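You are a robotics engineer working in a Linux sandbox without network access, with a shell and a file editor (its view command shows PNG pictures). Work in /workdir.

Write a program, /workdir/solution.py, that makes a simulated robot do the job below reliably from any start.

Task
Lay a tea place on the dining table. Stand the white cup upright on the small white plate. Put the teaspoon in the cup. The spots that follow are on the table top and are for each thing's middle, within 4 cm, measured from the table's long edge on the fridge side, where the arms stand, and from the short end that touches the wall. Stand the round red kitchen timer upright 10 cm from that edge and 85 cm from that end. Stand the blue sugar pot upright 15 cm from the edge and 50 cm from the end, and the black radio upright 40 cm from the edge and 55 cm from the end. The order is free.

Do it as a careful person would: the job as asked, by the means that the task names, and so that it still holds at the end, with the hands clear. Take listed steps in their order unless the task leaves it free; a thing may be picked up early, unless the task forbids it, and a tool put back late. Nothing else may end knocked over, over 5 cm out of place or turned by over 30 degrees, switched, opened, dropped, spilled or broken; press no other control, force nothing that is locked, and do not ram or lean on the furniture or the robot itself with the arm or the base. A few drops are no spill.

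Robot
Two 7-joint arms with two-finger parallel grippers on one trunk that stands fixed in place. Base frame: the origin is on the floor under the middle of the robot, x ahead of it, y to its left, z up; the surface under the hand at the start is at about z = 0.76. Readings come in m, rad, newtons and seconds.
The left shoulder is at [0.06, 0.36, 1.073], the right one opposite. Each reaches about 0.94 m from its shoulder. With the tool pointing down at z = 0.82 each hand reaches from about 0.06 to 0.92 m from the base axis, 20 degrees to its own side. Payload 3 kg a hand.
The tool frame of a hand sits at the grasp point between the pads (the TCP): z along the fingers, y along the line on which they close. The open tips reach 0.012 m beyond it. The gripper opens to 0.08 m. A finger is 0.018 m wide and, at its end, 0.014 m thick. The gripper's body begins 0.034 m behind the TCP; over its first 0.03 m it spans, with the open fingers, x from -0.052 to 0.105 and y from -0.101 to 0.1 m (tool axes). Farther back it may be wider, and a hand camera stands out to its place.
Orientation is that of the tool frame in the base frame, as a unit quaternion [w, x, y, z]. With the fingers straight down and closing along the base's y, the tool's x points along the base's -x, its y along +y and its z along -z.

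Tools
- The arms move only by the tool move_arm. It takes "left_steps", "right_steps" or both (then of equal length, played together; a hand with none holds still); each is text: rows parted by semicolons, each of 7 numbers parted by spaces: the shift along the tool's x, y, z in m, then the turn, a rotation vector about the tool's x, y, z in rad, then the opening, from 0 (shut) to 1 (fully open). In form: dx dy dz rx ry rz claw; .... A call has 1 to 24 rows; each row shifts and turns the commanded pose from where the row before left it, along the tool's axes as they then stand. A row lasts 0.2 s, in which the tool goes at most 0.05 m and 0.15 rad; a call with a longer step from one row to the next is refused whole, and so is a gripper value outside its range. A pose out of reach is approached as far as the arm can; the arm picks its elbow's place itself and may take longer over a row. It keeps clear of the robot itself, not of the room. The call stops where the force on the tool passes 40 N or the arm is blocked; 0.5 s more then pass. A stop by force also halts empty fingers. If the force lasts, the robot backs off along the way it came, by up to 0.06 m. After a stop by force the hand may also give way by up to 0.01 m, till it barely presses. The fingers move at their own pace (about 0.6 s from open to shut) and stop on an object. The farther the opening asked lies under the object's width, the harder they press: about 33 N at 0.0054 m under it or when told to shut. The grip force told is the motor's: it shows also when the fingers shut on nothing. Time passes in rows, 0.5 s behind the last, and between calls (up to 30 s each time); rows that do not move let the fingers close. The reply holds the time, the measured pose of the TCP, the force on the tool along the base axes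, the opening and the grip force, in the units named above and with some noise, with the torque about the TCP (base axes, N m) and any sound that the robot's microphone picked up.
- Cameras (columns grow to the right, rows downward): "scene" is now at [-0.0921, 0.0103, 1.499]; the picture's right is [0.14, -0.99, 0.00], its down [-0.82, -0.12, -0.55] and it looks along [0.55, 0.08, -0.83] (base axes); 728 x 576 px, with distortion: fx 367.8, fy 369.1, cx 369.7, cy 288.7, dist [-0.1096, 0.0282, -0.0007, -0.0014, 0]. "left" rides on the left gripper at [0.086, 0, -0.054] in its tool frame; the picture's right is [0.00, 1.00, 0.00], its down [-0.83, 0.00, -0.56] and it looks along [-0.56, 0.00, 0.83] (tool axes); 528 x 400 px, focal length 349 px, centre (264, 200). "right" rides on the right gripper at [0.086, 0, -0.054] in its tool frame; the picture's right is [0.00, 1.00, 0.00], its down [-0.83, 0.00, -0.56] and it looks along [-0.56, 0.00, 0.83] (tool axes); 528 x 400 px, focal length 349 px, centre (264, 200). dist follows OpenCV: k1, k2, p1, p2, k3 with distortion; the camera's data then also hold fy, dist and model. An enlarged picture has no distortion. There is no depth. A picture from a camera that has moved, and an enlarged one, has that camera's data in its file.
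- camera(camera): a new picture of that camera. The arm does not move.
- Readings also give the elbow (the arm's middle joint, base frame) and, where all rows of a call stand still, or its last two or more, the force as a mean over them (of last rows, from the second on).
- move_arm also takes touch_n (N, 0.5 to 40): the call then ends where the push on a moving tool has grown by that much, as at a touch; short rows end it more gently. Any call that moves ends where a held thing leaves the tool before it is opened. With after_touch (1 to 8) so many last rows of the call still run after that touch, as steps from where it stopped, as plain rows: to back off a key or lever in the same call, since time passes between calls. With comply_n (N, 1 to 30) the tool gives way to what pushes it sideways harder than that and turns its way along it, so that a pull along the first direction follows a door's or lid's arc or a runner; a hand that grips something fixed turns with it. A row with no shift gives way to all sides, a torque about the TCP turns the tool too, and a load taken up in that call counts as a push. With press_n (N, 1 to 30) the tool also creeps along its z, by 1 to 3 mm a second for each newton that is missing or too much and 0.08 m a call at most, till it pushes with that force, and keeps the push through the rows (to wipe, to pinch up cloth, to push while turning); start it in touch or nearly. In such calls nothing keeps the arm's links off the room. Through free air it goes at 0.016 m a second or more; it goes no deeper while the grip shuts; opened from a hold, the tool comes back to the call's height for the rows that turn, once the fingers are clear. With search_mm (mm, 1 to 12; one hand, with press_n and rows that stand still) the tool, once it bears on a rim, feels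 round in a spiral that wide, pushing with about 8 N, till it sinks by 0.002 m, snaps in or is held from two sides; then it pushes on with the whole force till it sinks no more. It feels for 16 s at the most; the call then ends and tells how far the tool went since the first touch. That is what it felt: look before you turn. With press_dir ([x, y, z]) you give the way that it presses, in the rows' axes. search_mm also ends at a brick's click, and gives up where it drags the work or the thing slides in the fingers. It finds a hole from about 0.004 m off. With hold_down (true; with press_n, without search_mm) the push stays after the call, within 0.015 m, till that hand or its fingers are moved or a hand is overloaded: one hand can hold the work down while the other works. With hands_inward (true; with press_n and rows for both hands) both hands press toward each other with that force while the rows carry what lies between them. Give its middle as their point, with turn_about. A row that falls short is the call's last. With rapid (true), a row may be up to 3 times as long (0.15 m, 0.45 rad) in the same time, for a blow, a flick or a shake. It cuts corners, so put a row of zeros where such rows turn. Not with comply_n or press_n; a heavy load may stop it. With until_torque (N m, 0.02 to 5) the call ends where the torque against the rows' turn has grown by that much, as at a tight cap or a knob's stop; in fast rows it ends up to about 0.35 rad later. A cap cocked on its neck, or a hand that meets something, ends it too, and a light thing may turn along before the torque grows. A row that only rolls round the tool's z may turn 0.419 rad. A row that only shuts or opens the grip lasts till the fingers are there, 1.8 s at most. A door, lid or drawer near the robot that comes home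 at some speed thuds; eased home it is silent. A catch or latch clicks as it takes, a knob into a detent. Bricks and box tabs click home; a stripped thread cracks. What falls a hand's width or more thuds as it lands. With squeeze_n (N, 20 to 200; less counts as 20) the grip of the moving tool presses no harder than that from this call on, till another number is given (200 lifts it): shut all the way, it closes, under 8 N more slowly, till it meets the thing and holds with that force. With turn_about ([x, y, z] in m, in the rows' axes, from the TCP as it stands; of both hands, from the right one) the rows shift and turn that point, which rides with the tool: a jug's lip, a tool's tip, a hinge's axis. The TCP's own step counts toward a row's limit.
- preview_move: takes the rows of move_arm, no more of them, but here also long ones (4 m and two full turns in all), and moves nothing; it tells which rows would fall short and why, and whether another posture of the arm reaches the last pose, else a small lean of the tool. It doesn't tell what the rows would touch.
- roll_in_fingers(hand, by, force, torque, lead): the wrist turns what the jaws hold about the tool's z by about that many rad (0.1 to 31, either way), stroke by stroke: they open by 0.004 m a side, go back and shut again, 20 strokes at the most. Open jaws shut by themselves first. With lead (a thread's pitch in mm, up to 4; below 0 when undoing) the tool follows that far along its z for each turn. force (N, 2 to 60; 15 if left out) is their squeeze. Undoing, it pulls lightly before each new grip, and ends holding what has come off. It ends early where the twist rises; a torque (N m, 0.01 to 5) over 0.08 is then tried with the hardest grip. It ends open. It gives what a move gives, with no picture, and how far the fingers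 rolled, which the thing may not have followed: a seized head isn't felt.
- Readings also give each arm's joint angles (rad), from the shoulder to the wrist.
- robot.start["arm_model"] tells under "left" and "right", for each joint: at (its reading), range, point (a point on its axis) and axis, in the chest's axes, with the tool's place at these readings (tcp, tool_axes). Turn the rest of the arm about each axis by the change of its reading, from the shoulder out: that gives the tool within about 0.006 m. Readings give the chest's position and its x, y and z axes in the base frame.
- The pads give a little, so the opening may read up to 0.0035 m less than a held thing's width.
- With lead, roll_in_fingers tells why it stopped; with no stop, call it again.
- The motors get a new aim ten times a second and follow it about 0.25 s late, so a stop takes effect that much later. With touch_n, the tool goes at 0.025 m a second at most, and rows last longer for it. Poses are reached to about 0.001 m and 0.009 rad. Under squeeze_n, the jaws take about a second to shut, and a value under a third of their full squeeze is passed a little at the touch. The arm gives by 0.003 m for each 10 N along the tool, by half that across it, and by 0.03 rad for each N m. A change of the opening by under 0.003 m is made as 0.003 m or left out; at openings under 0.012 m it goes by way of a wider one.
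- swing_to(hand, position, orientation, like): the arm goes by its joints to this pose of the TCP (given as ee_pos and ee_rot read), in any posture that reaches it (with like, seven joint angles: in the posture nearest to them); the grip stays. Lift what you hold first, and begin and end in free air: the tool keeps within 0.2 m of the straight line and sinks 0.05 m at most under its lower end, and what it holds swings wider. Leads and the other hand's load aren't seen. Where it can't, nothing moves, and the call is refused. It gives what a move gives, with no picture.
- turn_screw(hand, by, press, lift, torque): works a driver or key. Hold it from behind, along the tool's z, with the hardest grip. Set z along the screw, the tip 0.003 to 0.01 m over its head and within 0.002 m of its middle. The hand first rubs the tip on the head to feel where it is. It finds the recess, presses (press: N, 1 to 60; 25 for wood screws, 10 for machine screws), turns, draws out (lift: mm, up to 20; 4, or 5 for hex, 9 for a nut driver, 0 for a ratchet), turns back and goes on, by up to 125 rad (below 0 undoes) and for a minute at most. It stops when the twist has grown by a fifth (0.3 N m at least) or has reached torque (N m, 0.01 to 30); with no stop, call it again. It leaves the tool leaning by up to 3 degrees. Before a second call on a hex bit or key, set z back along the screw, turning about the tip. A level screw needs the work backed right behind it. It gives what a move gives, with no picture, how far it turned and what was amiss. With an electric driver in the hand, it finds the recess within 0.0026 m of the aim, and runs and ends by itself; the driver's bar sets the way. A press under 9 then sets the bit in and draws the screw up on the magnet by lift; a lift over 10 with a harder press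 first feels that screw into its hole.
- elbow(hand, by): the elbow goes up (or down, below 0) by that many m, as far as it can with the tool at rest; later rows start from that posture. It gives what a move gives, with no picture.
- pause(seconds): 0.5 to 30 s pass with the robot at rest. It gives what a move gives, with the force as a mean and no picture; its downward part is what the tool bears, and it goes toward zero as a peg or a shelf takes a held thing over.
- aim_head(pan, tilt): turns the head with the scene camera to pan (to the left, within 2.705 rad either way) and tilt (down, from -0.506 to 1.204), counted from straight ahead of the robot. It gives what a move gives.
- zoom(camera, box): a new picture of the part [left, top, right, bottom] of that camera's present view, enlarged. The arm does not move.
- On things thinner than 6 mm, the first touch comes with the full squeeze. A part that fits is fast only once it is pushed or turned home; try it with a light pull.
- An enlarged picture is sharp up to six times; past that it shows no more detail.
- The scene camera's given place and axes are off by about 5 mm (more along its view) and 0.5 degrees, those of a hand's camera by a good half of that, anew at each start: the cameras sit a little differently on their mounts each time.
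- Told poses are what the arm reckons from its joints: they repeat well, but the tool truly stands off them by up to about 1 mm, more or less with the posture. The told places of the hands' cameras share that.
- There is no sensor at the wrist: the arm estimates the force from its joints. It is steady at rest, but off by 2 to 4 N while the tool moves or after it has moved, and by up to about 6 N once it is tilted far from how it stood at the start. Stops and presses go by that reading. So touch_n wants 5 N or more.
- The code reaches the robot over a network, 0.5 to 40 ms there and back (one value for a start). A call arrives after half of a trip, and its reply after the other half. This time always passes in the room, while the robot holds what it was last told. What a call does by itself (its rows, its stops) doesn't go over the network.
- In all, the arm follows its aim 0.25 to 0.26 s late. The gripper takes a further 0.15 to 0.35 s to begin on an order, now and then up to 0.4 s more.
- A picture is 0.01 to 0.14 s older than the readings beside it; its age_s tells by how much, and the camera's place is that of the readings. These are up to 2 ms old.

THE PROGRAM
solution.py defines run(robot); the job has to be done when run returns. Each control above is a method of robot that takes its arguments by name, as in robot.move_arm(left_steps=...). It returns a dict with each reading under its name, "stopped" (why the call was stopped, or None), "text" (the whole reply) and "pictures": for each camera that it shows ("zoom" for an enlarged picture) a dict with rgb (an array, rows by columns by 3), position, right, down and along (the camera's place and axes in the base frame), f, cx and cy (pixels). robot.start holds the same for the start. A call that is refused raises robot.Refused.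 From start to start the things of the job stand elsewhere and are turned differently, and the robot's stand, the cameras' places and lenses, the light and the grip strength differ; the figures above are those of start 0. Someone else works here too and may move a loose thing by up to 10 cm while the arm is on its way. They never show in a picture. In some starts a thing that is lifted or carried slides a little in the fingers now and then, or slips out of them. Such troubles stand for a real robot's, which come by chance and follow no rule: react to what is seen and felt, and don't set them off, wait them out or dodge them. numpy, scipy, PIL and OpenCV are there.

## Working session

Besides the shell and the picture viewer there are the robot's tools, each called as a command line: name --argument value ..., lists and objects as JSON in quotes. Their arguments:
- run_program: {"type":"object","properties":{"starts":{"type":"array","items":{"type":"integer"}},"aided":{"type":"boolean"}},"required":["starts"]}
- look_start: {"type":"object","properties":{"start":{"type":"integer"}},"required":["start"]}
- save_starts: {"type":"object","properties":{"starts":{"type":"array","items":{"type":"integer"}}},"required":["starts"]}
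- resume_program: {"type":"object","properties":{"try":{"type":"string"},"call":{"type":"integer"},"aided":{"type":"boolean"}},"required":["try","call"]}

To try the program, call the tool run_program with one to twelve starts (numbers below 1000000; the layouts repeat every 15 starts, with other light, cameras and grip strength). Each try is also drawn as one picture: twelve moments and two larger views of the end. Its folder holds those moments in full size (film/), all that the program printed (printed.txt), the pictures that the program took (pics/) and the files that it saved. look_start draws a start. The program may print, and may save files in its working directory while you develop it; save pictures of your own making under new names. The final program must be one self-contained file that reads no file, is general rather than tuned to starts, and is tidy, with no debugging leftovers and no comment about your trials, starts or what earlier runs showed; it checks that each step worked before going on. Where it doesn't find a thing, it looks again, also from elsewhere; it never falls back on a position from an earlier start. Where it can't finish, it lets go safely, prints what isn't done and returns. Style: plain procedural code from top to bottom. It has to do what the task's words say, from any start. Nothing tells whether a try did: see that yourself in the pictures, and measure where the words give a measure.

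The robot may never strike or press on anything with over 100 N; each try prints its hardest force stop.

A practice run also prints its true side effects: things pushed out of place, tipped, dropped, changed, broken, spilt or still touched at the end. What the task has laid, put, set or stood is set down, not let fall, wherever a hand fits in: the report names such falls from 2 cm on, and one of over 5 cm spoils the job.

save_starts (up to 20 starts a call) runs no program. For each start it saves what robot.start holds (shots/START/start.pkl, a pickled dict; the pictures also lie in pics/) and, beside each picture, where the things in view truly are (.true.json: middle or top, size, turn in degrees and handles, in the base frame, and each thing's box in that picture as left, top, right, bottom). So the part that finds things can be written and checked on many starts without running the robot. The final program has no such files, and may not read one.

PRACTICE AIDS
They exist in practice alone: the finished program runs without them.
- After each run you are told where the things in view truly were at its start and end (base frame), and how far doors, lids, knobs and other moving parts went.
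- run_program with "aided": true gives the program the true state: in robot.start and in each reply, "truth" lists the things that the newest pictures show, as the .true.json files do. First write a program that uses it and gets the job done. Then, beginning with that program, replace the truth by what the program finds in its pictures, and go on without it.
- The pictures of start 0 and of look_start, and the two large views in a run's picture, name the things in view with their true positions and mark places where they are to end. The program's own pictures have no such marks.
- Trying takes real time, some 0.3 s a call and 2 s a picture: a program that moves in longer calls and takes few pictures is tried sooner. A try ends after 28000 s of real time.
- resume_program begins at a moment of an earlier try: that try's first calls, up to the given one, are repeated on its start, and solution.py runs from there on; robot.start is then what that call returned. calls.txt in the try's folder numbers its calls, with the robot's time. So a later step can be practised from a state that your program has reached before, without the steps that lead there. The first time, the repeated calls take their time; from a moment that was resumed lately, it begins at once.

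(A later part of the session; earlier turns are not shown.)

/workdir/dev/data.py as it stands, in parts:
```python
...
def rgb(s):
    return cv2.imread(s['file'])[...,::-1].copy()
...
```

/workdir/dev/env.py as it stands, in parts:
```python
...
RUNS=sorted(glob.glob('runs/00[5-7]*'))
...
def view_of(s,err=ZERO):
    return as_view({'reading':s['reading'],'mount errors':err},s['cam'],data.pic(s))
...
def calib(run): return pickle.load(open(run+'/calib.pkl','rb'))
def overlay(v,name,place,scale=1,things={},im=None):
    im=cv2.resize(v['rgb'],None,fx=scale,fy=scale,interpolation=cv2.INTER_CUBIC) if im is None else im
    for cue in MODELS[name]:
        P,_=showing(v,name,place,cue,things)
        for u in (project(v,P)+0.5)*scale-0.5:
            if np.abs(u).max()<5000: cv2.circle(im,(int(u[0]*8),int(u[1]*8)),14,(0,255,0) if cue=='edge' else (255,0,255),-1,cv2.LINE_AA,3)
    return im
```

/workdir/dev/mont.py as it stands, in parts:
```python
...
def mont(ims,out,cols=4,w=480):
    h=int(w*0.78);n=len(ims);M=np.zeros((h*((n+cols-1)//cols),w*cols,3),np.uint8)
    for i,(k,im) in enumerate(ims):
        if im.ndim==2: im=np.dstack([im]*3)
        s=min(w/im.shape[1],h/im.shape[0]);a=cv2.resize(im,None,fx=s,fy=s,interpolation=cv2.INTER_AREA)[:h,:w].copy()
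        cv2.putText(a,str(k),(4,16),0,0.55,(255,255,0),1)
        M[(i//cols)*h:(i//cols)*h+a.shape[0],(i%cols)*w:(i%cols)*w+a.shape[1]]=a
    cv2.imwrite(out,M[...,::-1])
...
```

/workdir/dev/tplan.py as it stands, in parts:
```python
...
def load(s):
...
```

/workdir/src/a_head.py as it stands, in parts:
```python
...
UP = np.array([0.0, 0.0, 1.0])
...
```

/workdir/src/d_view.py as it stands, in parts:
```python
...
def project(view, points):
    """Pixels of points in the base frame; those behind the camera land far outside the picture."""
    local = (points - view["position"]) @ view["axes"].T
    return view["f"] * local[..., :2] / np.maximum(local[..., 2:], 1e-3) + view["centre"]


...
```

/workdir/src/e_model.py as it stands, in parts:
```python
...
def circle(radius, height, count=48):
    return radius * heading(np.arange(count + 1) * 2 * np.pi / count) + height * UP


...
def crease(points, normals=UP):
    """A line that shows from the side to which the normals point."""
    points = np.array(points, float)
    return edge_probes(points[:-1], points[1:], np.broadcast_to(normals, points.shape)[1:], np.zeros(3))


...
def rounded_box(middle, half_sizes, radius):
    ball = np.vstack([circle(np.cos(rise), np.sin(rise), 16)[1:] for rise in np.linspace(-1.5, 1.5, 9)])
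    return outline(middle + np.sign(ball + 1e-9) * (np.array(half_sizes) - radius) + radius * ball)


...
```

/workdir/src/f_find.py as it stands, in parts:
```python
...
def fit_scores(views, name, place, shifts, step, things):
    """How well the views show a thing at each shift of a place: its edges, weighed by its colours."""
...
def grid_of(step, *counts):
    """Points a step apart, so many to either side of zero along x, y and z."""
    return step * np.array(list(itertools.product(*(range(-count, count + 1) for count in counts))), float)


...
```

```bash
cd /workdir && cat src/dev_truth.py src/dev_log.py; for f in data env tcal tloc tov tplan mont; do echo "## $f"; cat dev/$f.py; done
```

```text
NM={'tea cup':'cup','dessert plate':'plate','teaspoon':'spoon','kitchen timer':'timer','sugar pot':'pot','radio':'radio','recipe file':'file'}
TRUTH={}
def take_truth(r):
    for t in r.get('truth') or []:
        if t['name'] in NM:
            n=NM[t['name']];y=np.radians(t['yaw']);p=np.array([*t['centre'][:2],t['foot_top_z'][0],y])
            if n=='cup': p[:3]-=0.0195*heading(y)
            if n=='file': p[3]-=np.pi/2
            TRUTH[n]=(p,t)
def project(pic,P):
    P=np.asarray(P,float)-pic['position']
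    z=P@pic['along'];x=P@pic['right']/z;y=P@pic['down']/z
    if pic.get('dist') is not None:
        k1,k2,p1,p2,k3=pic['dist'];r=x*x+y*y;k=1+r*(k1+r*(k2+r*k3))
        x,y=x*k+2*p1*x*y+p2*(r+2*x*x),y*k+p1*(r+2*y*y)+2*p2*x*y
    return np.stack([pic['f']*x+pic['cx'],pic.get('fy',pic['f'])*y+pic['cy']],-1)
def snap(world,cam,tag,P=None,box=None):
    world['robot'].tag=tag
    if P is not None:
        u,v=project(world['scene'],P);u=np.clip(u,70,658);v=np.clip(v,56,520);box=[int(u-70),int(v-56),int(u+70),int(v+56)]
    r=world['robot'].zoom(camera=cam,box=box) if box else world['robot'].camera(camera=cam)
    take_truth(r)
    return list(r['pictures'].values())[0]
def survey(world,things):
    snap(world,'scene','survey',box=[120,160,440,410]);snap(world,'scene','survey',box=[340,160,660,410])
    for n,(p,t) in TRUTH.items():
        if n=='spoon' and t['foot_top_z'][1]>0.85: pass
        elif t['tilt']>8 and n!='spoon': print('TILTED',t)
        things[n]=p.copy()
        if n in('timer','pot','plate'): things[n][3]=0
    t=TRUTH['spoon'][1]
    if t['foot_top_z'][1]>0.85:
        d=np.array(t['centre'][:2])-things['cup'][:2];things.pop('spoon');things['stirrer']=np.array([*things['cup'][:3],np.arctan2(d[1],d[0])])
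def seen(world,hand,name,tag,scene=False):
    snap(world,hand,tag+' '+name)
    if scene: snap(world,'scene',tag+' '+name,P=TRUTH[name][0][:3]+0.04*UP)
    p=TRUTH[name][0].copy()
    if name in('timer','pot','plate'): p[3]=0
    return p
def holds(world,hand,name):
    return HELD_GAP[name][0]<finger_gap(world,hand)<HELD_GAP[name][1] and world['reading'][hand+'_grasp_force']>10
def say(world,hand,*a):
    r=world['reading'];print('  ',r['clock'],*a,r[hand+'_ee_pos'],r[hand+'_force'],r[hand+'_finger_gap'],r[hand+'_grasp_force'],r[hand+'_joint angles'],(r['stopped'] or '')[:90])
def tr(n): t=TRUTH[n][1];return (t['centre'],t['yaw'],t['tilt'],t['foot_top_z'])
NEAR={'cup':0.045,'timer':0.05,'pot':0.042,'radio':0.035,'spoon':0.025}
def do(world,things,plan):
    n,h=plan['name'],plan['hand']
    world['gap'][h]=OPEN_GAP[n]
    if not travel(world,things,h,backed_off(plan['pick'],HOVER)): say(world,h,'TRAVEL FAILED');world['failed'].append((h,plan['pick']));return
    pick=plan['pick'];raise_elbow(world,h)
    for tag,back in (('hover',NEAR[n]),('near',0),('at',None)):
        p=seen(world,h,n,tag)
        if np.linalg.norm(p[:2]-things[n][:2])>0.012:
            say(world,h,'MOVED',n,tag,things[n],p);things[n]=p;move(world,h,[backed_off(pick,HOVER)]);return
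        if back is not None and not move(world,h,[backed_off(pick,back)],step=0.02,**({} if back else {'touch_n':7})):
            say(world,h,'TOUCHED',tag)
            if np.linalg.norm(tool_pose(world,h)[:3]-pick[:3])>0.004: world['failed'].append((h,pick));seen(world,h,n,'touched');print(tr(n));move(world,h,[backed_off(pick,HOVER)]);return
    set_gap(world,h,0);say(world,h,'gripped')
    def drop(why):
        say(world,h,why);seen(world,h,n,'lost',True);print(tr(n));set_gap(world,h,OPEN_GAP[n]);move(world,h,[backed_off(tool_pose(world,h),0.06)])
    if not holds(world,h,n): return drop('EMPTY')
    way=carry_way(world,things,plan,pick)
    if not move(world,h,way[:1],step=0.015) or not holds(world,h,n): return drop('LOST lift')
    seen(world,h,n,'lifted',n=='spoon');say(world,h,'lifted',tr(n))
    if not move(world,h,way[1:],step=0.025) or not holds(world,h,n): return drop('LOST carry')
    raise_elbow(world,h);seen(world,h,n,'over',True);say(world,h,'over',tr(n),tr('plate'),tr('cup'))
    if not move(world,h,[shifted(plan['put'],(0.07 if plan['in cup'] else 0.025)*UP)],step=0.015): return drop('LOST lower')
    move(world,h,[shifted(plan['put'],(0 if plan['in cup'] else -0.006)*UP)],step=0.005,touch_n=6)
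    seen(world,h,n,'down');say(world,h,'down',tr(n))
    set_gap(world,h,OPEN_GAP[n]);move(world,h,[backed_off(tool_pose(world,h),0.08)],step=0.02)
    seen(world,h,n,'left');say(world,h,'left',tr(n))
    things.update(after(things,plan))
    if plan['in cup']: things.pop('spoon')
def main(robot):
    np.set_printoptions(precision=3,suppress=True,linewidth=200)
    world={'failed':[],'robot':robot,'reading':robot.start,'gap':{'left':0.08,'right':0.08}}
    take_truth(robot.start)
    for h in SIDE:
        park(world,{},h)
    robot.aim_head(pan=0.08,tilt=0.8)
    world['scene']=snap(world,'scene','whole')
    things={};survey(world,things)
    for h,s in SIDE.items():
        for p in [(0.50,0.28*s,1.16,0,0,0.5),(0.62,0.20*s,1.13,-1.4*s,0,0.15),(0.64,0.22*s,1.13,1.2*s,0,0.25)]:
            move(world,h,[np.array(p,float)]);snap(world,h,'scan')
        park(world,{},h)
    world['table']=table=np.array([things['file'][0]-0.17,things['file'][1]+0.19,0.76,0])
    things['wall']=np.array([*on_table(table,0.4,-0.05),0])
    for n in NM.values(): snap(world,'scene','close '+n,P=things[n][:3]+0.04*UP)
    for k in range(10):
        plan=next_plan(world,things)
        if plan is NO_PLAN: break
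        h=plan['hand'];w0,w1=plan['approach'],plan['carry']
        if not arm_can_follow(world,h,w0+[plan['pick']]+w1+[plan['put']]):
            print('preview says no',plan['name'],h,plan['pick'],plan['put'],robot.last['text'][:300]);world['failed'].append((h,plan['pick']));continue
        print(plan['name'],h,'cost %.2f'%plan['cost'],plan['pick'],plan['put'],'rise %.3f'%(w1[0][2]-plan['pick'][2]))
        do(world,things,plan)
        park(world,things,h);survey(world,things)
    print('left:',[n for n in JOBS if not is_done(world,things,n)])
    snap(world,'scene','final',P=things['cup'][:3]+0.05*UP)

class Logger:
    def __init__(s,r): s.r=r;s.start=r.start;s.Refused=r.Refused;s.log=[];s.tag='';s.rec('start',{},r.start)
    def rec(s,n,kw,r):
        s.last=r;d={k:v for k,v in r.items() if k!='pictures'}
        d['pictures']={c:{k:v for k,v in p.items() if k!='rgb'} for c,p in (r.get('pictures') or {}).items()}
        s.log.append((n,kw,s.tag,d))
    def __getattr__(s,n):
        def f(**kw):
            r=getattr(s.r,n)(**kw);s.rec(n,kw,r);return r
        return f
def run(robot):
    import pickle
    L=Logger(robot)
    import io,contextlib
    buf=io.StringIO()
    try:
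        with contextlib.redirect_stdout(buf): main(L)
    finally:
        pickle.dump(L.log,open('log.pkl','wb'));open('out.txt','w').write(buf.getvalue());print(buf.getvalue().splitlines()[-1][:200])
## data
import pickle,glob,json,os,numpy as np,cv2
NM={'tea cup':'cup','dessert plate':'plate','teaspoon':'spoon','kitchen timer':'timer','sugar pot':'pot','radio':'radio','recipe file':'file'}
def place(t):
    n=NM[t['name']];y=np.radians(t['yaw']);p=np.array([*t['centre'][:2],t['foot_top_z'][0],y])
    if n=='cup': p[:2]-=0.0195*np.array([np.cos(y),np.sin(y)])
    if n=='file': p[3]-=np.pi/2
    return p
def load(run):
    """list of shots: dict(tag, cam, pic(no rgb until rgb(shot)), reading, truth)"""
    L=pickle.load(open(run+'/log.pkl','rb'))
    files=sorted(f for f in glob.glob(run+'/pics/*.png') if not os.path.basename(f).startswith('000'))
    out=[];T={};k=0;RD={}
    for i,(n,kw,tag,r) in enumerate(L):
        for t in r.get('truth') or []:
            if t['name'] in NM: T[NM[t['name']]]=(place(t),t)
            if t['name']=='dining table': T['table']=(np.array([t['top'][0]-0.385,t['top'][1]+0.915,0.76,0]),t)
        RD={**RD,**r}
        if n in('camera','zoom'):
            pic=dict(list(r['pictures'].values())[0]);f=files[k];k+=1
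            assert f.endswith(list(r['pictures'])[0]+'.png'),(f,i)
            out.append(dict(tag=tag,cam=kw['camera'],pic=pic,reading=RD,truth=dict(T),file=f,run=run,call=i,fresh=[NM.get(t['name']) for t in r.get('truth') or []]))
    return out
def rgb(s):
    return cv2.imread(s['file'])[...,::-1].copy()
def pic(s): return {**s['pic'],'rgb':rgb(s)}
## env
import sys,time,os;sys.path.insert(0,'/workdir/dev')
import data,pickle,glob
from mont import mont
for f in sorted(glob.glob('/workdir/src/[a-z]_*.py')): exec(compile(open(f).read(),f,'exec'))
np.set_printoptions(precision=3,suppress=True,linewidth=200)
RUNS=sorted(glob.glob('runs/00[5-7]*'))
ZERO={c:np.zeros(6) for c in CAMERAS}
def view_of(s,err=ZERO):
    return as_view({'reading':s['reading'],'mount errors':err},s['cam'],data.pic(s))
def first_views(S,err=ZERO):
    return [view_of(s,err) for s in [s for s in S if s['tag']=='survey'][:2]+[s for s in S if s['tag']=='scan']]
def calib(run): return pickle.load(open(run+'/calib.pkl','rb'))
def overlay(v,name,place,scale=1,things={},im=None):
    im=cv2.resize(v['rgb'],None,fx=scale,fy=scale,interpolation=cv2.INTER_CUBIC) if im is None else im
    for cue in MODELS[name]:
        P,_=showing(v,name,place,cue,things)
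        for u in (project(v,P)+0.5)*scale-0.5:
            if np.abs(u).max()<5000: cv2.circle(im,(int(u[0]*8),int(u[1]*8)),14,(0,255,0) if cue=='edge' else (255,0,255),-1,cv2.LINE_AA,3)
    return im
## tcal
from env import *
for run in RUNS[int(sys.argv[1])::2]:
    S=data.load(run);t=time.time();e=mount_errors(first_views(S));pickle.dump(e,open(run+'/calib.pkl','wb'))
    r=np.sqrt(np.expm1(STAT[0]**2))*0.7
    print(run[5:],len(r),'in %d med %.2f'%((r<1.5).sum(),np.median(r[r<1.5])),*[np.round(e[c]*1000).astype(int) for c in CAMERAS],'%.1fs'%(time.time()-t))
## tloc
from env import *
# local accuracy and scores, by tag
res={}
rng=np.random.default_rng(0)
for run in RUNS:
    S=data.load(run);e=calib(run)
    for s in S:
        tag=s['tag'].split()
        if tag[0] in('close','hover','near','at') and tag[1] in sys.argv[1:]:
            n=tag[1];p=s['truth'][n][0];v=view_of(s,e)
            th={k:q[0] for k,q in s['truth'].items() if k not in(n,'table','spoon')}
            p0=p+np.r_[rng.uniform(-.008,.008,2),0,rng.uniform(-.08,.08)*(n in TURN_ARM)]
            sc,q=refined([v],n,p0,th)
            d=turned(q[:3]-p[:3],-p[3]) if n in('radio','spoon','cup') else q[:3]-p[:3]
            res.setdefault(s['tag'],[]).append((sc,*(d[:2]*1000),np.degrees(q[3]-p[3]),run,s['call']))
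for k,r in res.items():
    a=np.array([x[:4] for x in r]);w=np.argsort(a[:,0])[:2];err=np.hypot(a[:,1],a[:,2]);b=np.argsort(-err)[:2]
    print('%-12s n=%d score min/med %.2f %.2f'%(k,len(a),a[:,0].min(),np.median(a[:,0])),'mean',a[:,1:].mean(0).round(1),'sd',a[:,1:].std(0).round(1),'max %.1f'%err.max(),'low',[(r[i][4][5:],r[i][5]) for i in w[:1]],'far',[(r[i][4][5:],r[i][5]) for i in b[:1]])
## tov
from env import *
ims=[]
run=sys.argv[1];S=data.load(run);e=calib(run)
for tag in sys.argv[2:]:
    s=[s for s in S if s['tag']==tag.replace('_',' ')][0];n=s['tag'].split()[-1];v=view_of(s,e)
    im=overlay(v,n,s['truth'][n][0])
    if n=='cup': overlay(v,'handle',s['truth'][n][0],im=im)
    if s['cam']=='scene' and n not in('radio','file'):
        u=project(v,s['truth'][n][0][:3]+0.03*UP).astype(int);im=im[max(u[1]-150,0):u[1]+150,max(u[0]-190,0):u[0]+190]
    ims.append((tag,im))
mont(ims,'pics/a.png',4,480)
print({n:{c:len(p) for c,p in m.items()} for n,m in MODELS.items()})
## tplan
import sys,time,json
exec(open('src/a_head.py').read()+open('src/b_plan.py').read())
np.set_printoptions(precision=3,suppress=True,linewidth=200)
NM={'tea cup':'cup','dessert plate':'plate','teaspoon':'spoon','kitchen timer':'timer','sugar pot':'pot','radio':'radio','recipe file':'file'}
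def load(s):
    th={}
    for c in ['scene','left','right']:
        for t in json.load(open(f'shots/{s}/pics/000_{c}.true.json'))['things']:
            if t['name'] in NM:
                n=NM[t['name']];y=np.radians(t['yaw']);p=np.array([*t['centre'][:2],0.76,y])
                if n=='cup': p[:3]-=0.0195*heading(y)
                if n=='file': p[3]-=np.pi/2
                th[n]=p
    table=np.array([th['file'][0]-0.17,th['file'][1]+0.19,0.76,0])
    th['wall']=np.array([*on_table(table,0.4,-0.05),0])
    return {'table':table,'failed':[]},th
def trial(world,th,verbose=True):
    out=[];T=time.time()
    for k in range(12):
        t=time.time();p=next_plan(world,th)
        if p is NO_PLAN: break
        n=p['name'];h=p['hand'];rise=p['carry'][0][2]-p['pick'][2]
        if verbose: print(' ',n,h,'cost %.2f'%p['cost'],p['pick'],p['put'],'rise %.3f'%rise,'%.1fs'%(time.time()-t))
        out.append('%s:%s%.1f%s'%(n,h[0],p['cost'],'^%.2f'%rise if rise>0.05 else ''))
        th=after(th,p)
    print(' '.join(out),'| left:',[n for n in JOBS if not is_done(world,th,n)],'%.0fs'%(time.time()-T))
if __name__=='__main__':
  for s in map(int,sys.argv[1:]):
    world,th=load(s);print(s,end=' ');trial(world,th,len(sys.argv)<4)
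## mont
import pickle,sys,numpy as np,cv2
def mont(ims,out,cols=4,w=480):
    h=int(w*0.78);n=len(ims);M=np.zeros((h*((n+cols-1)//cols),w*cols,3),np.uint8)
    for i,(k,im) in enumerate(ims):
        if im.ndim==2: im=np.dstack([im]*3)
        s=min(w/im.shape[1],h/im.shape[0]);a=cv2.resize(im,None,fx=s,fy=s,interpolation=cv2.INTER_AREA)[:h,:w].copy()
        cv2.putText(a,str(k),(4,16),0,0.55,(255,255,0),1)
        M[(i//cols)*h:(i//cols)*h+a.shape[0],(i%cols)*w:(i%cols)*w+a.shape[1]]=a
    cv2.imwrite(out,M[...,::-1])
if __name__=='__main__':
    L=pickle.load(open(sys.argv[1],'rb'));ks=sys.argv[3:]
    mont([(k,L[k]['rgb']) for k in ks],sys.argv[2])
```

```bash
cd /workdir && export OMP_NUM_THREADS=1 && python - <<'E'
import sys;sys.path.insert(0,'dev')
from env import *
ims=[]
for run in ['runs/007_start29','runs/006_start4']:
    S=data.load(run)
    for s in S[:3]: ims.append((s['tag'],data.rgb(s)))
mont(ims,'pics/a.png',3,640)
S=data.load('runs/007_start29')
print([(s['tag']) for s in S])
E
```

```text
['whole', 'survey', 'survey', 'scan', 'scan', 'scan', 'scan', 'scan', 'scan', 'close cup', 'close plate', 'close spoon', 'close timer', 'close pot', 'close radio', 'close file', 'hover timer', 'near timer', 'at timer', 'lifted timer', 'over timer', 'over timer', 'down timer', 'left timer', 'survey', 'survey', 'hover cup', 'near cup', 'at cup', 'lifted cup', 'over cup', 'over cup', 'down cup', 'left cup', 'survey', 'survey', 'hover radio', 'near radio', 'at radio', 'lifted radio', 'over radio', 'over radio', 'down radio', 'left radio', 'survey', 'survey', 'hover spoon', 'near spoon', 'at spoon', 'lifted spoon', 'lifted spoon', 'over spoon', 'over spoon', 'down spoon', 'left spoon', 'survey', 'survey', 'hover pot', 'near pot', 'at pot', 'lifted pot', 'over pot', 'over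 pot', 'down pot', 'left pot', 'survey', 'survey', 'final']
```

View /workdir/pics/a.png

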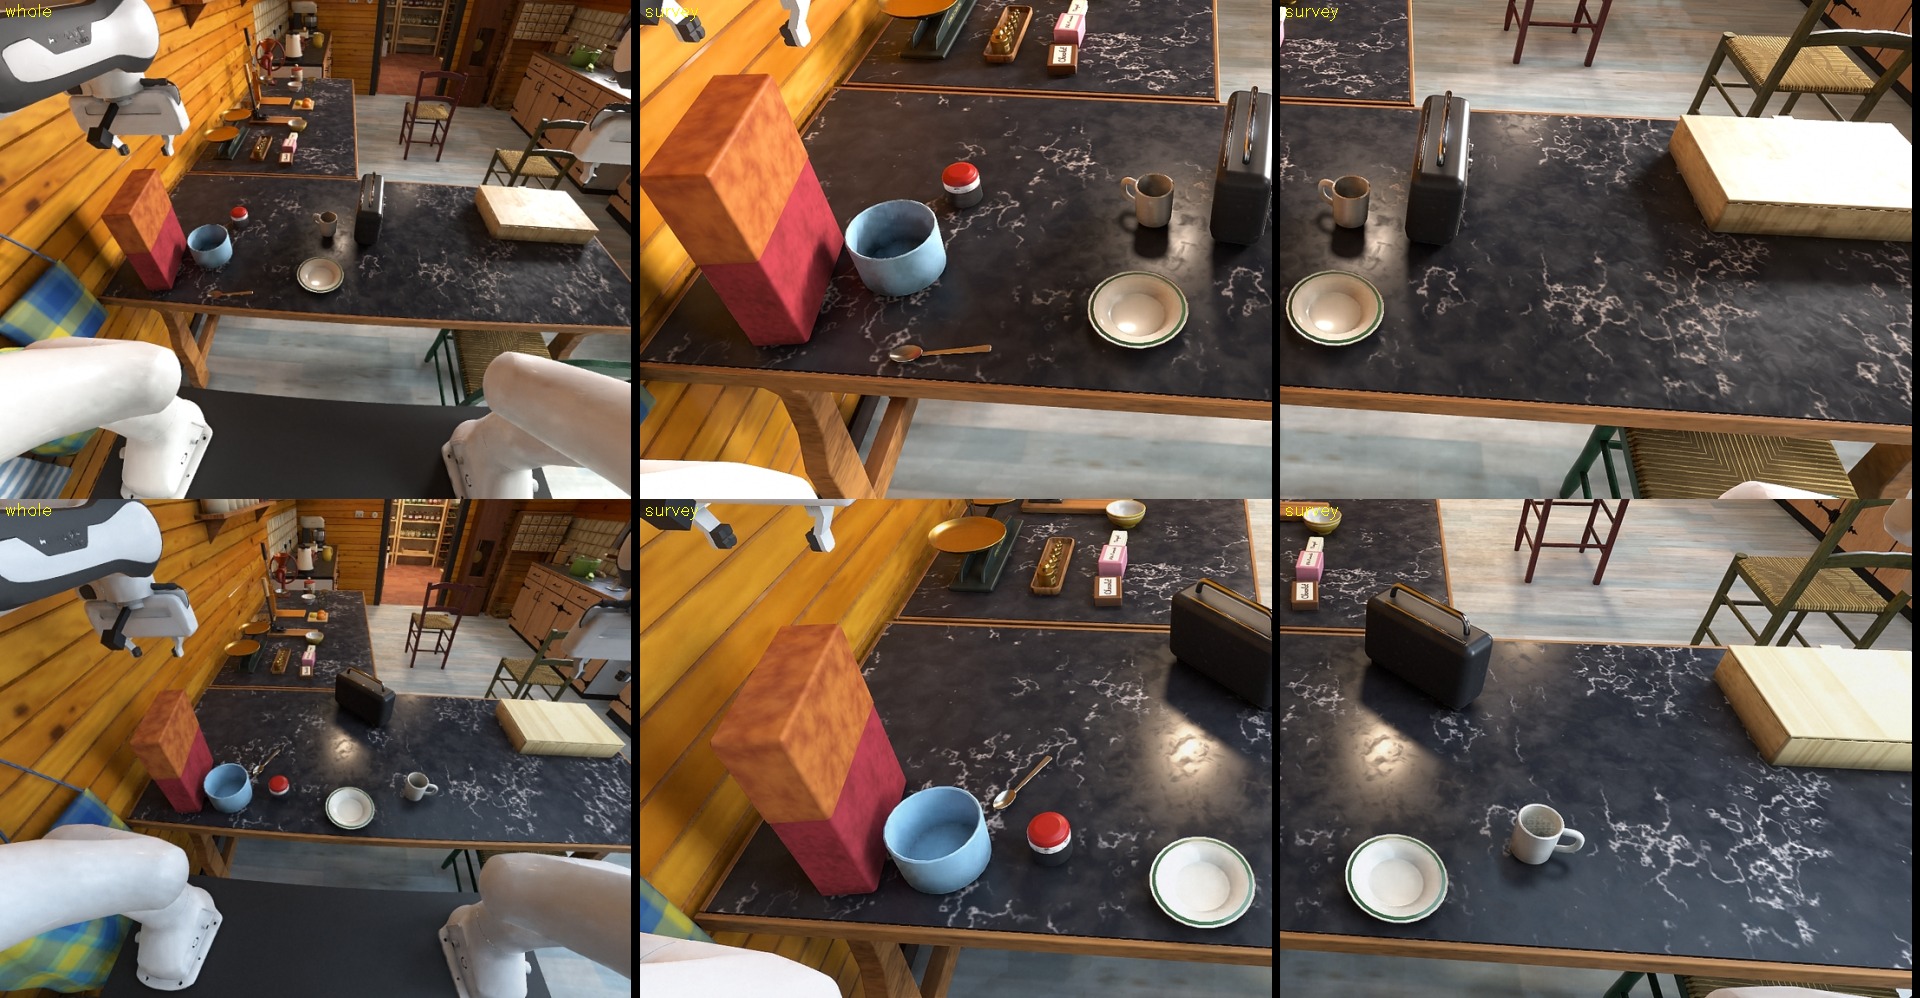

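```bash
cd /workdir && export OMP_NUM_THREADS=1 && python - <<'E'
import sys;sys.path.insert(0,'dev')
from env import *
ims=[]
for run in ['runs/007_start29','runs/006_start4','runs/007_start25']:
    S=data.load(run);e=calib(run)
    for tag in ['close radio','hover radio','near radio']:
        s=[s for s in S if s['tag']==tag][0];v=view_of(s,e)
        im=overlay(v,'radio',s['truth']['radio'][0],im=np.clip(255*(v['rgb']/255.)**0.6,0,255).astype(np.uint8))
        ims.append((tag,im))
    print(s['truth']['radio'][1])
mont(ims,'pics/a.png',3,620)
E
```

```text
{'name': 'radio', 'centre': [0.812, -0.116, 0.856], 'size': [0.26, 0.086, 0.192], 'yaw': -7.0, 'tilt': 0, 'foot_top_z': [0.76, 0.952], 'handles': [[0.812, -0.116, 0.944]]}
{'name': 'radio', 'centre': [0.875, -0.099, 0.856], 'size': [0.26, 0.086, 0.192], 'yaw': 48.0, 'tilt': 0, 'foot_top_z': [0.76, 0.952], 'handles': [[0.875, -0.099, 0.944]]}
{'name': 'radio', 'centre': [0.681, -0.285, 0.856], 'size': [0.26, 0.086, 0.192], 'yaw': -81.0, 'tilt': 0, 'foot_top_z': [0.76, 0.952], 'handles': [[0.681, -0.285, 0.944]]}
```

View /workdir/pics/a.png

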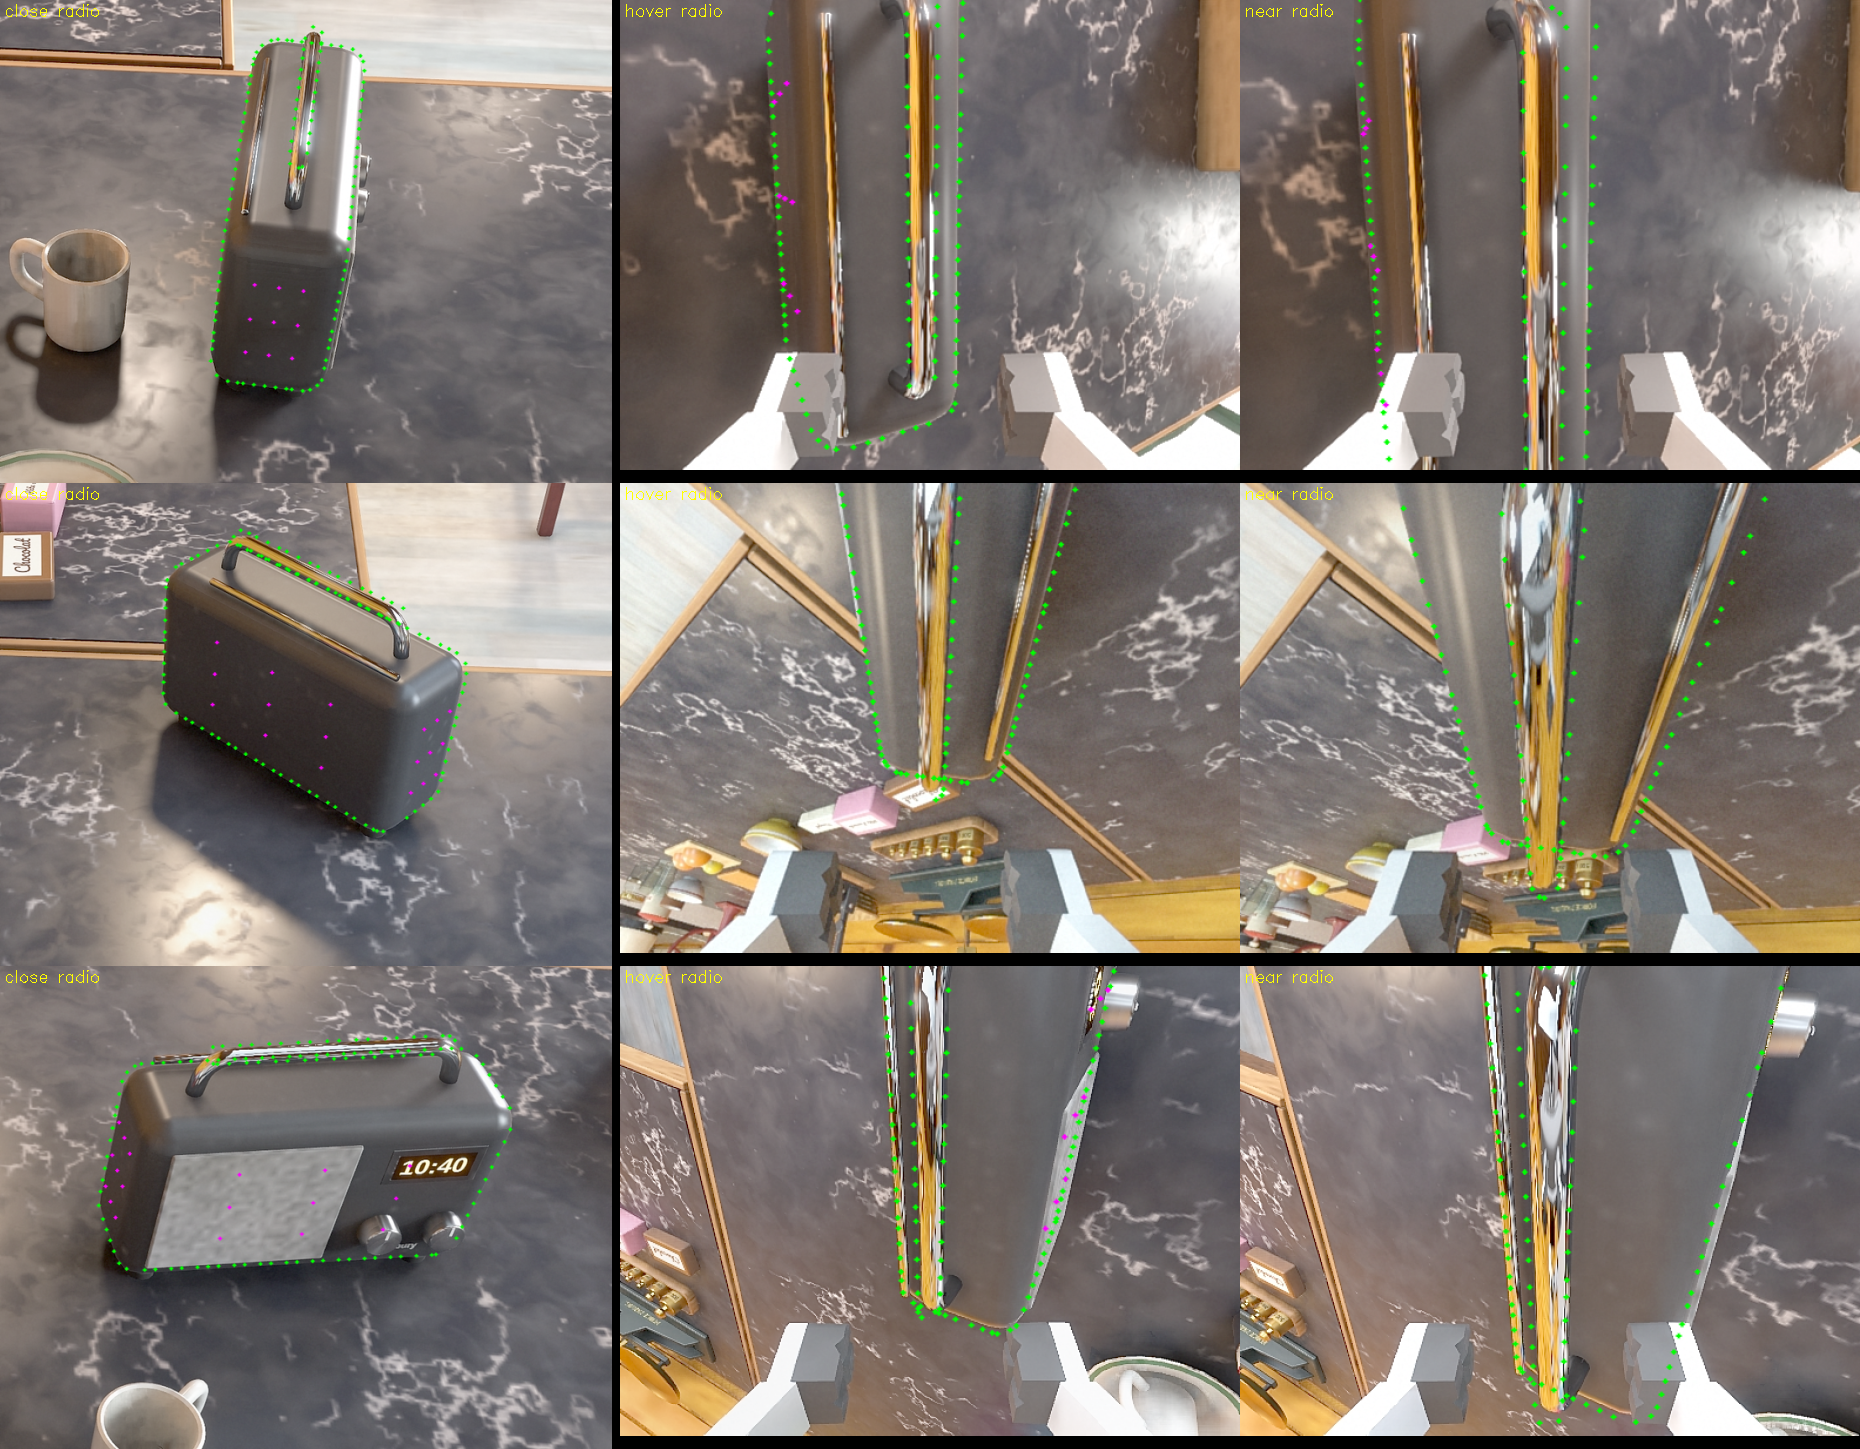

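```bash
cd /workdir && cat > dev/tune.py <<'E'
from env import *
def gather(name,tags,runs=RUNS):
    out=[]
    for run in runs:
        S=data.load(run);e=calib(run)
        for s in S:
            if s['tag'] in tags:
                th={k:q[0] for k,q in s['truth'].items() if k not in(name,'table','spoon','cup' if name=='handle' else '')}
                out.append((view_of(s,e),s['truth']['cup' if name=='handle' else name][0],th))
    return out
def total(name,G,r=1):
    return np.mean([fit_scores([v],name,p,grid_of(0.0007,r,r,0),0.0006,th).max() for v,p,th in G])
def tune(name,G,build,P,steps=(0.002,0.001,0.0005),r=1):
    def f(P):
        MODELS[name]=build(**P);return total(name,G,r)
    best=f(P);print('start %.4f'%best,flush=True)
    for st in steps:
        for rep in range(2):
            for k in P:
                for sg in(1,-1):
                    while True:
                        Q={**P,k:round(P[k]+sg*st,5)};s=f(Q)
                        if s>best+1e-5: best,P=s,Q
                        else: break
        print(st,'%.4f'%best,P,flush=True)
    return P
E
cat > /tmp/t1.py <<'E'
import sys;sys.path.insert(0,'/workdir/dev')
from tune import *
G=gather('radio',['close radio','hover radio'])
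def build(L,W,z0,z1,R,bl,br,bz,lx,lz):
    parts=[rounded_box((0,0,(z0+z1)/2),(L,W,(z1-z0)/2),R),rounded_box((0,0,bz),(bl,br+1e-4,br+1e-4),br)]
    parts+=[rounded_box((s*lx,0,(z1+lz)/2),(br+1e-4,br+1e-4,(lz-z1)/2+1e-4+0.001),min(br,(lz-z1)/2)) for s in(-1,1)]
    return {'edge':np.vstack(parts)}
tune('radio',G,build,dict(L=.129,W=.042,z0=.01,z1=.157,R=.018,bl=.08,br=.006,bz=.185,lx=.087,lz=.182))
E
cat > /tmp/t2.py <<'E'
import sys;sys.path.insert(0,'/workdir/dev')
from tune import *
G=gather('plate',['close plate','scan'],RUNS[::2])
def build(r1,z1,r2,z2,r3,z3):
    return {'edge':np.vstack([crease(circle(r1,z1)),crease(circle(r2,z2)),crease(circle(r3,z3))])}
tune('plate',G,build,dict(r1=.075,z1=.021,r2=.070,z2=.021,r3=.065,z3=.020))
G=gather('file',['close file','scan'],RUNS[::2])
def build(L,W,H,R):
    return {'edge':rounded_box((0,0,H/2),(L,W,H/2),R)}
tune('file',G,build,dict(L=.11,W=.04,H=.31,R=.006))
E
export OMP_NUM_THREADS=1; (time python /tmp/t1.py > /tmp/o1 2>&1 &  python /tmp/t2.py > /tmp/o2 2>&1; wait); cat /tmp/o1 /tmp/o2
```

```text
start 0.3059
0.002 0.3300 {'L': 0.129, 'W': 0.042, 'z0': 0.01, 'z1': 0.157, 'R': 0.018, 'bl': 0.084, 'br': 0.004, 'bz': 0.185, 'lx': 0.085, 'lz': 0.182}
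0.001 0.3381 {'L': 0.129, 'W': 0.042, 'z0': 0.009, 'z1': 0.156, 'R': 0.018, 'bl': 0.083, 'br': 0.004, 'bz': 0.185, 'lx': 0.087, 'lz': 0.18}
0.0005 0.3509 {'L': 0.129, 'W': 0.043, 'z0': 0.01, 'z1': 0.1555, 'R': 0.018, 'bl': 0.0825, 'br': 0.004, 'bz': 0.185, 'lx': 0.0875, 'lz': 0.18}
start 0.3480
0.002 0.3480 {'r1': 0.075, 'z1': 0.021, 'r2': 0.07, 'z2': 0.021, 'r3': 0.065, 'z3': 0.02}
0.001 0.3654 {'r1': 0.075, 'z1': 0.02, 'r2': 0.071, 'z2': 0.02, 'r3': 0.066, 'z3': 0.02}
0.0005 0.3675 {'r1': 0.075, 'z1': 0.02, 'r2': 0.0705, 'z2': 0.02, 'r3': 0.066, 'z3': 0.0205}
start 0.1818
0.002 0.1820 {'L': 0.11, 'W': 0.04, 'H': 0.312, 'R': 0.006}
0.001 0.1829 {'L': 0.109, 'W': 0.04, 'H': 0.311, 'R': 0.006}
0.0005 0.1829 {'L': 0.109, 'W': 0.04, 'H': 0.311, 'R': 0.006}
real	0m14.184s
user	0m13.580s
sys	0m0.476s
```

```bash
cd /workdir && export OMP_NUM_THREADS=1 && python - <<'E'
import sys;sys.path.insert(0,'dev')
from env import *
ims=[]
for run in ['runs/007_start29','runs/006_start4','runs/007_start25','runs/006_start6']:
    S=data.load(run);e=calib(run)
    for tag in ['close cup','hover cup','near cup','at cup']:
        s=[s for s in S if s['tag']==tag][-1];v=view_of(s,e);p=s['truth']['cup'][0]
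        im=overlay(v,'cup',p);overlay(v,'handle',p,im=im)
        if s['cam']=='scene':
            u=project(v,p[:3]+0.03*UP).astype(int);im=im[max(u[1]-120,0):u[1]+120,max(u[0]-150,0):u[0]+150]
        ims.append((tag,im))
    print(s['truth']['cup'][1])
mont(ims,'pics/a.png',4,460)
E
```

```text
{'name': 'tea cup', 'centre': [0.77, 0.05, 0.795], 'size': [0.103, 0.064, 0.07], 'yaw': 60.0, 'tilt': 0, 'foot_top_z': [0.76, 0.83], 'handles': [[0.792, 0.089, 0.8]]}
{'name': 'tea cup', 'centre': [0.461, -0.273, 0.795], 'size': [0.103, 0.064, 0.07], 'yaw': -102.0, 'tilt': 0, 'foot_top_z': [0.76, 0.83], 'handles': [[0.452, -0.316, 0.8]]}
{'name': 'tea cup', 'centre': [0.46, -0.176, 0.795], 'size': [0.103, 0.064, 0.07], 'yaw': -39.0, 'tilt': 0, 'foot_top_z': [0.76, 0.83], 'handles': [[0.495, -0.204, 0.8]]}
{'name': 'tea cup', 'centre': [0.59, -0.349, 0.795], 'size': [0.103, 0.064, 0.07], 'yaw': 135.0, 'tilt': 0, 'foot_top_z': [0.76, 0.83], 'handles': [[0.559, -0.317, 0.8]]}
```

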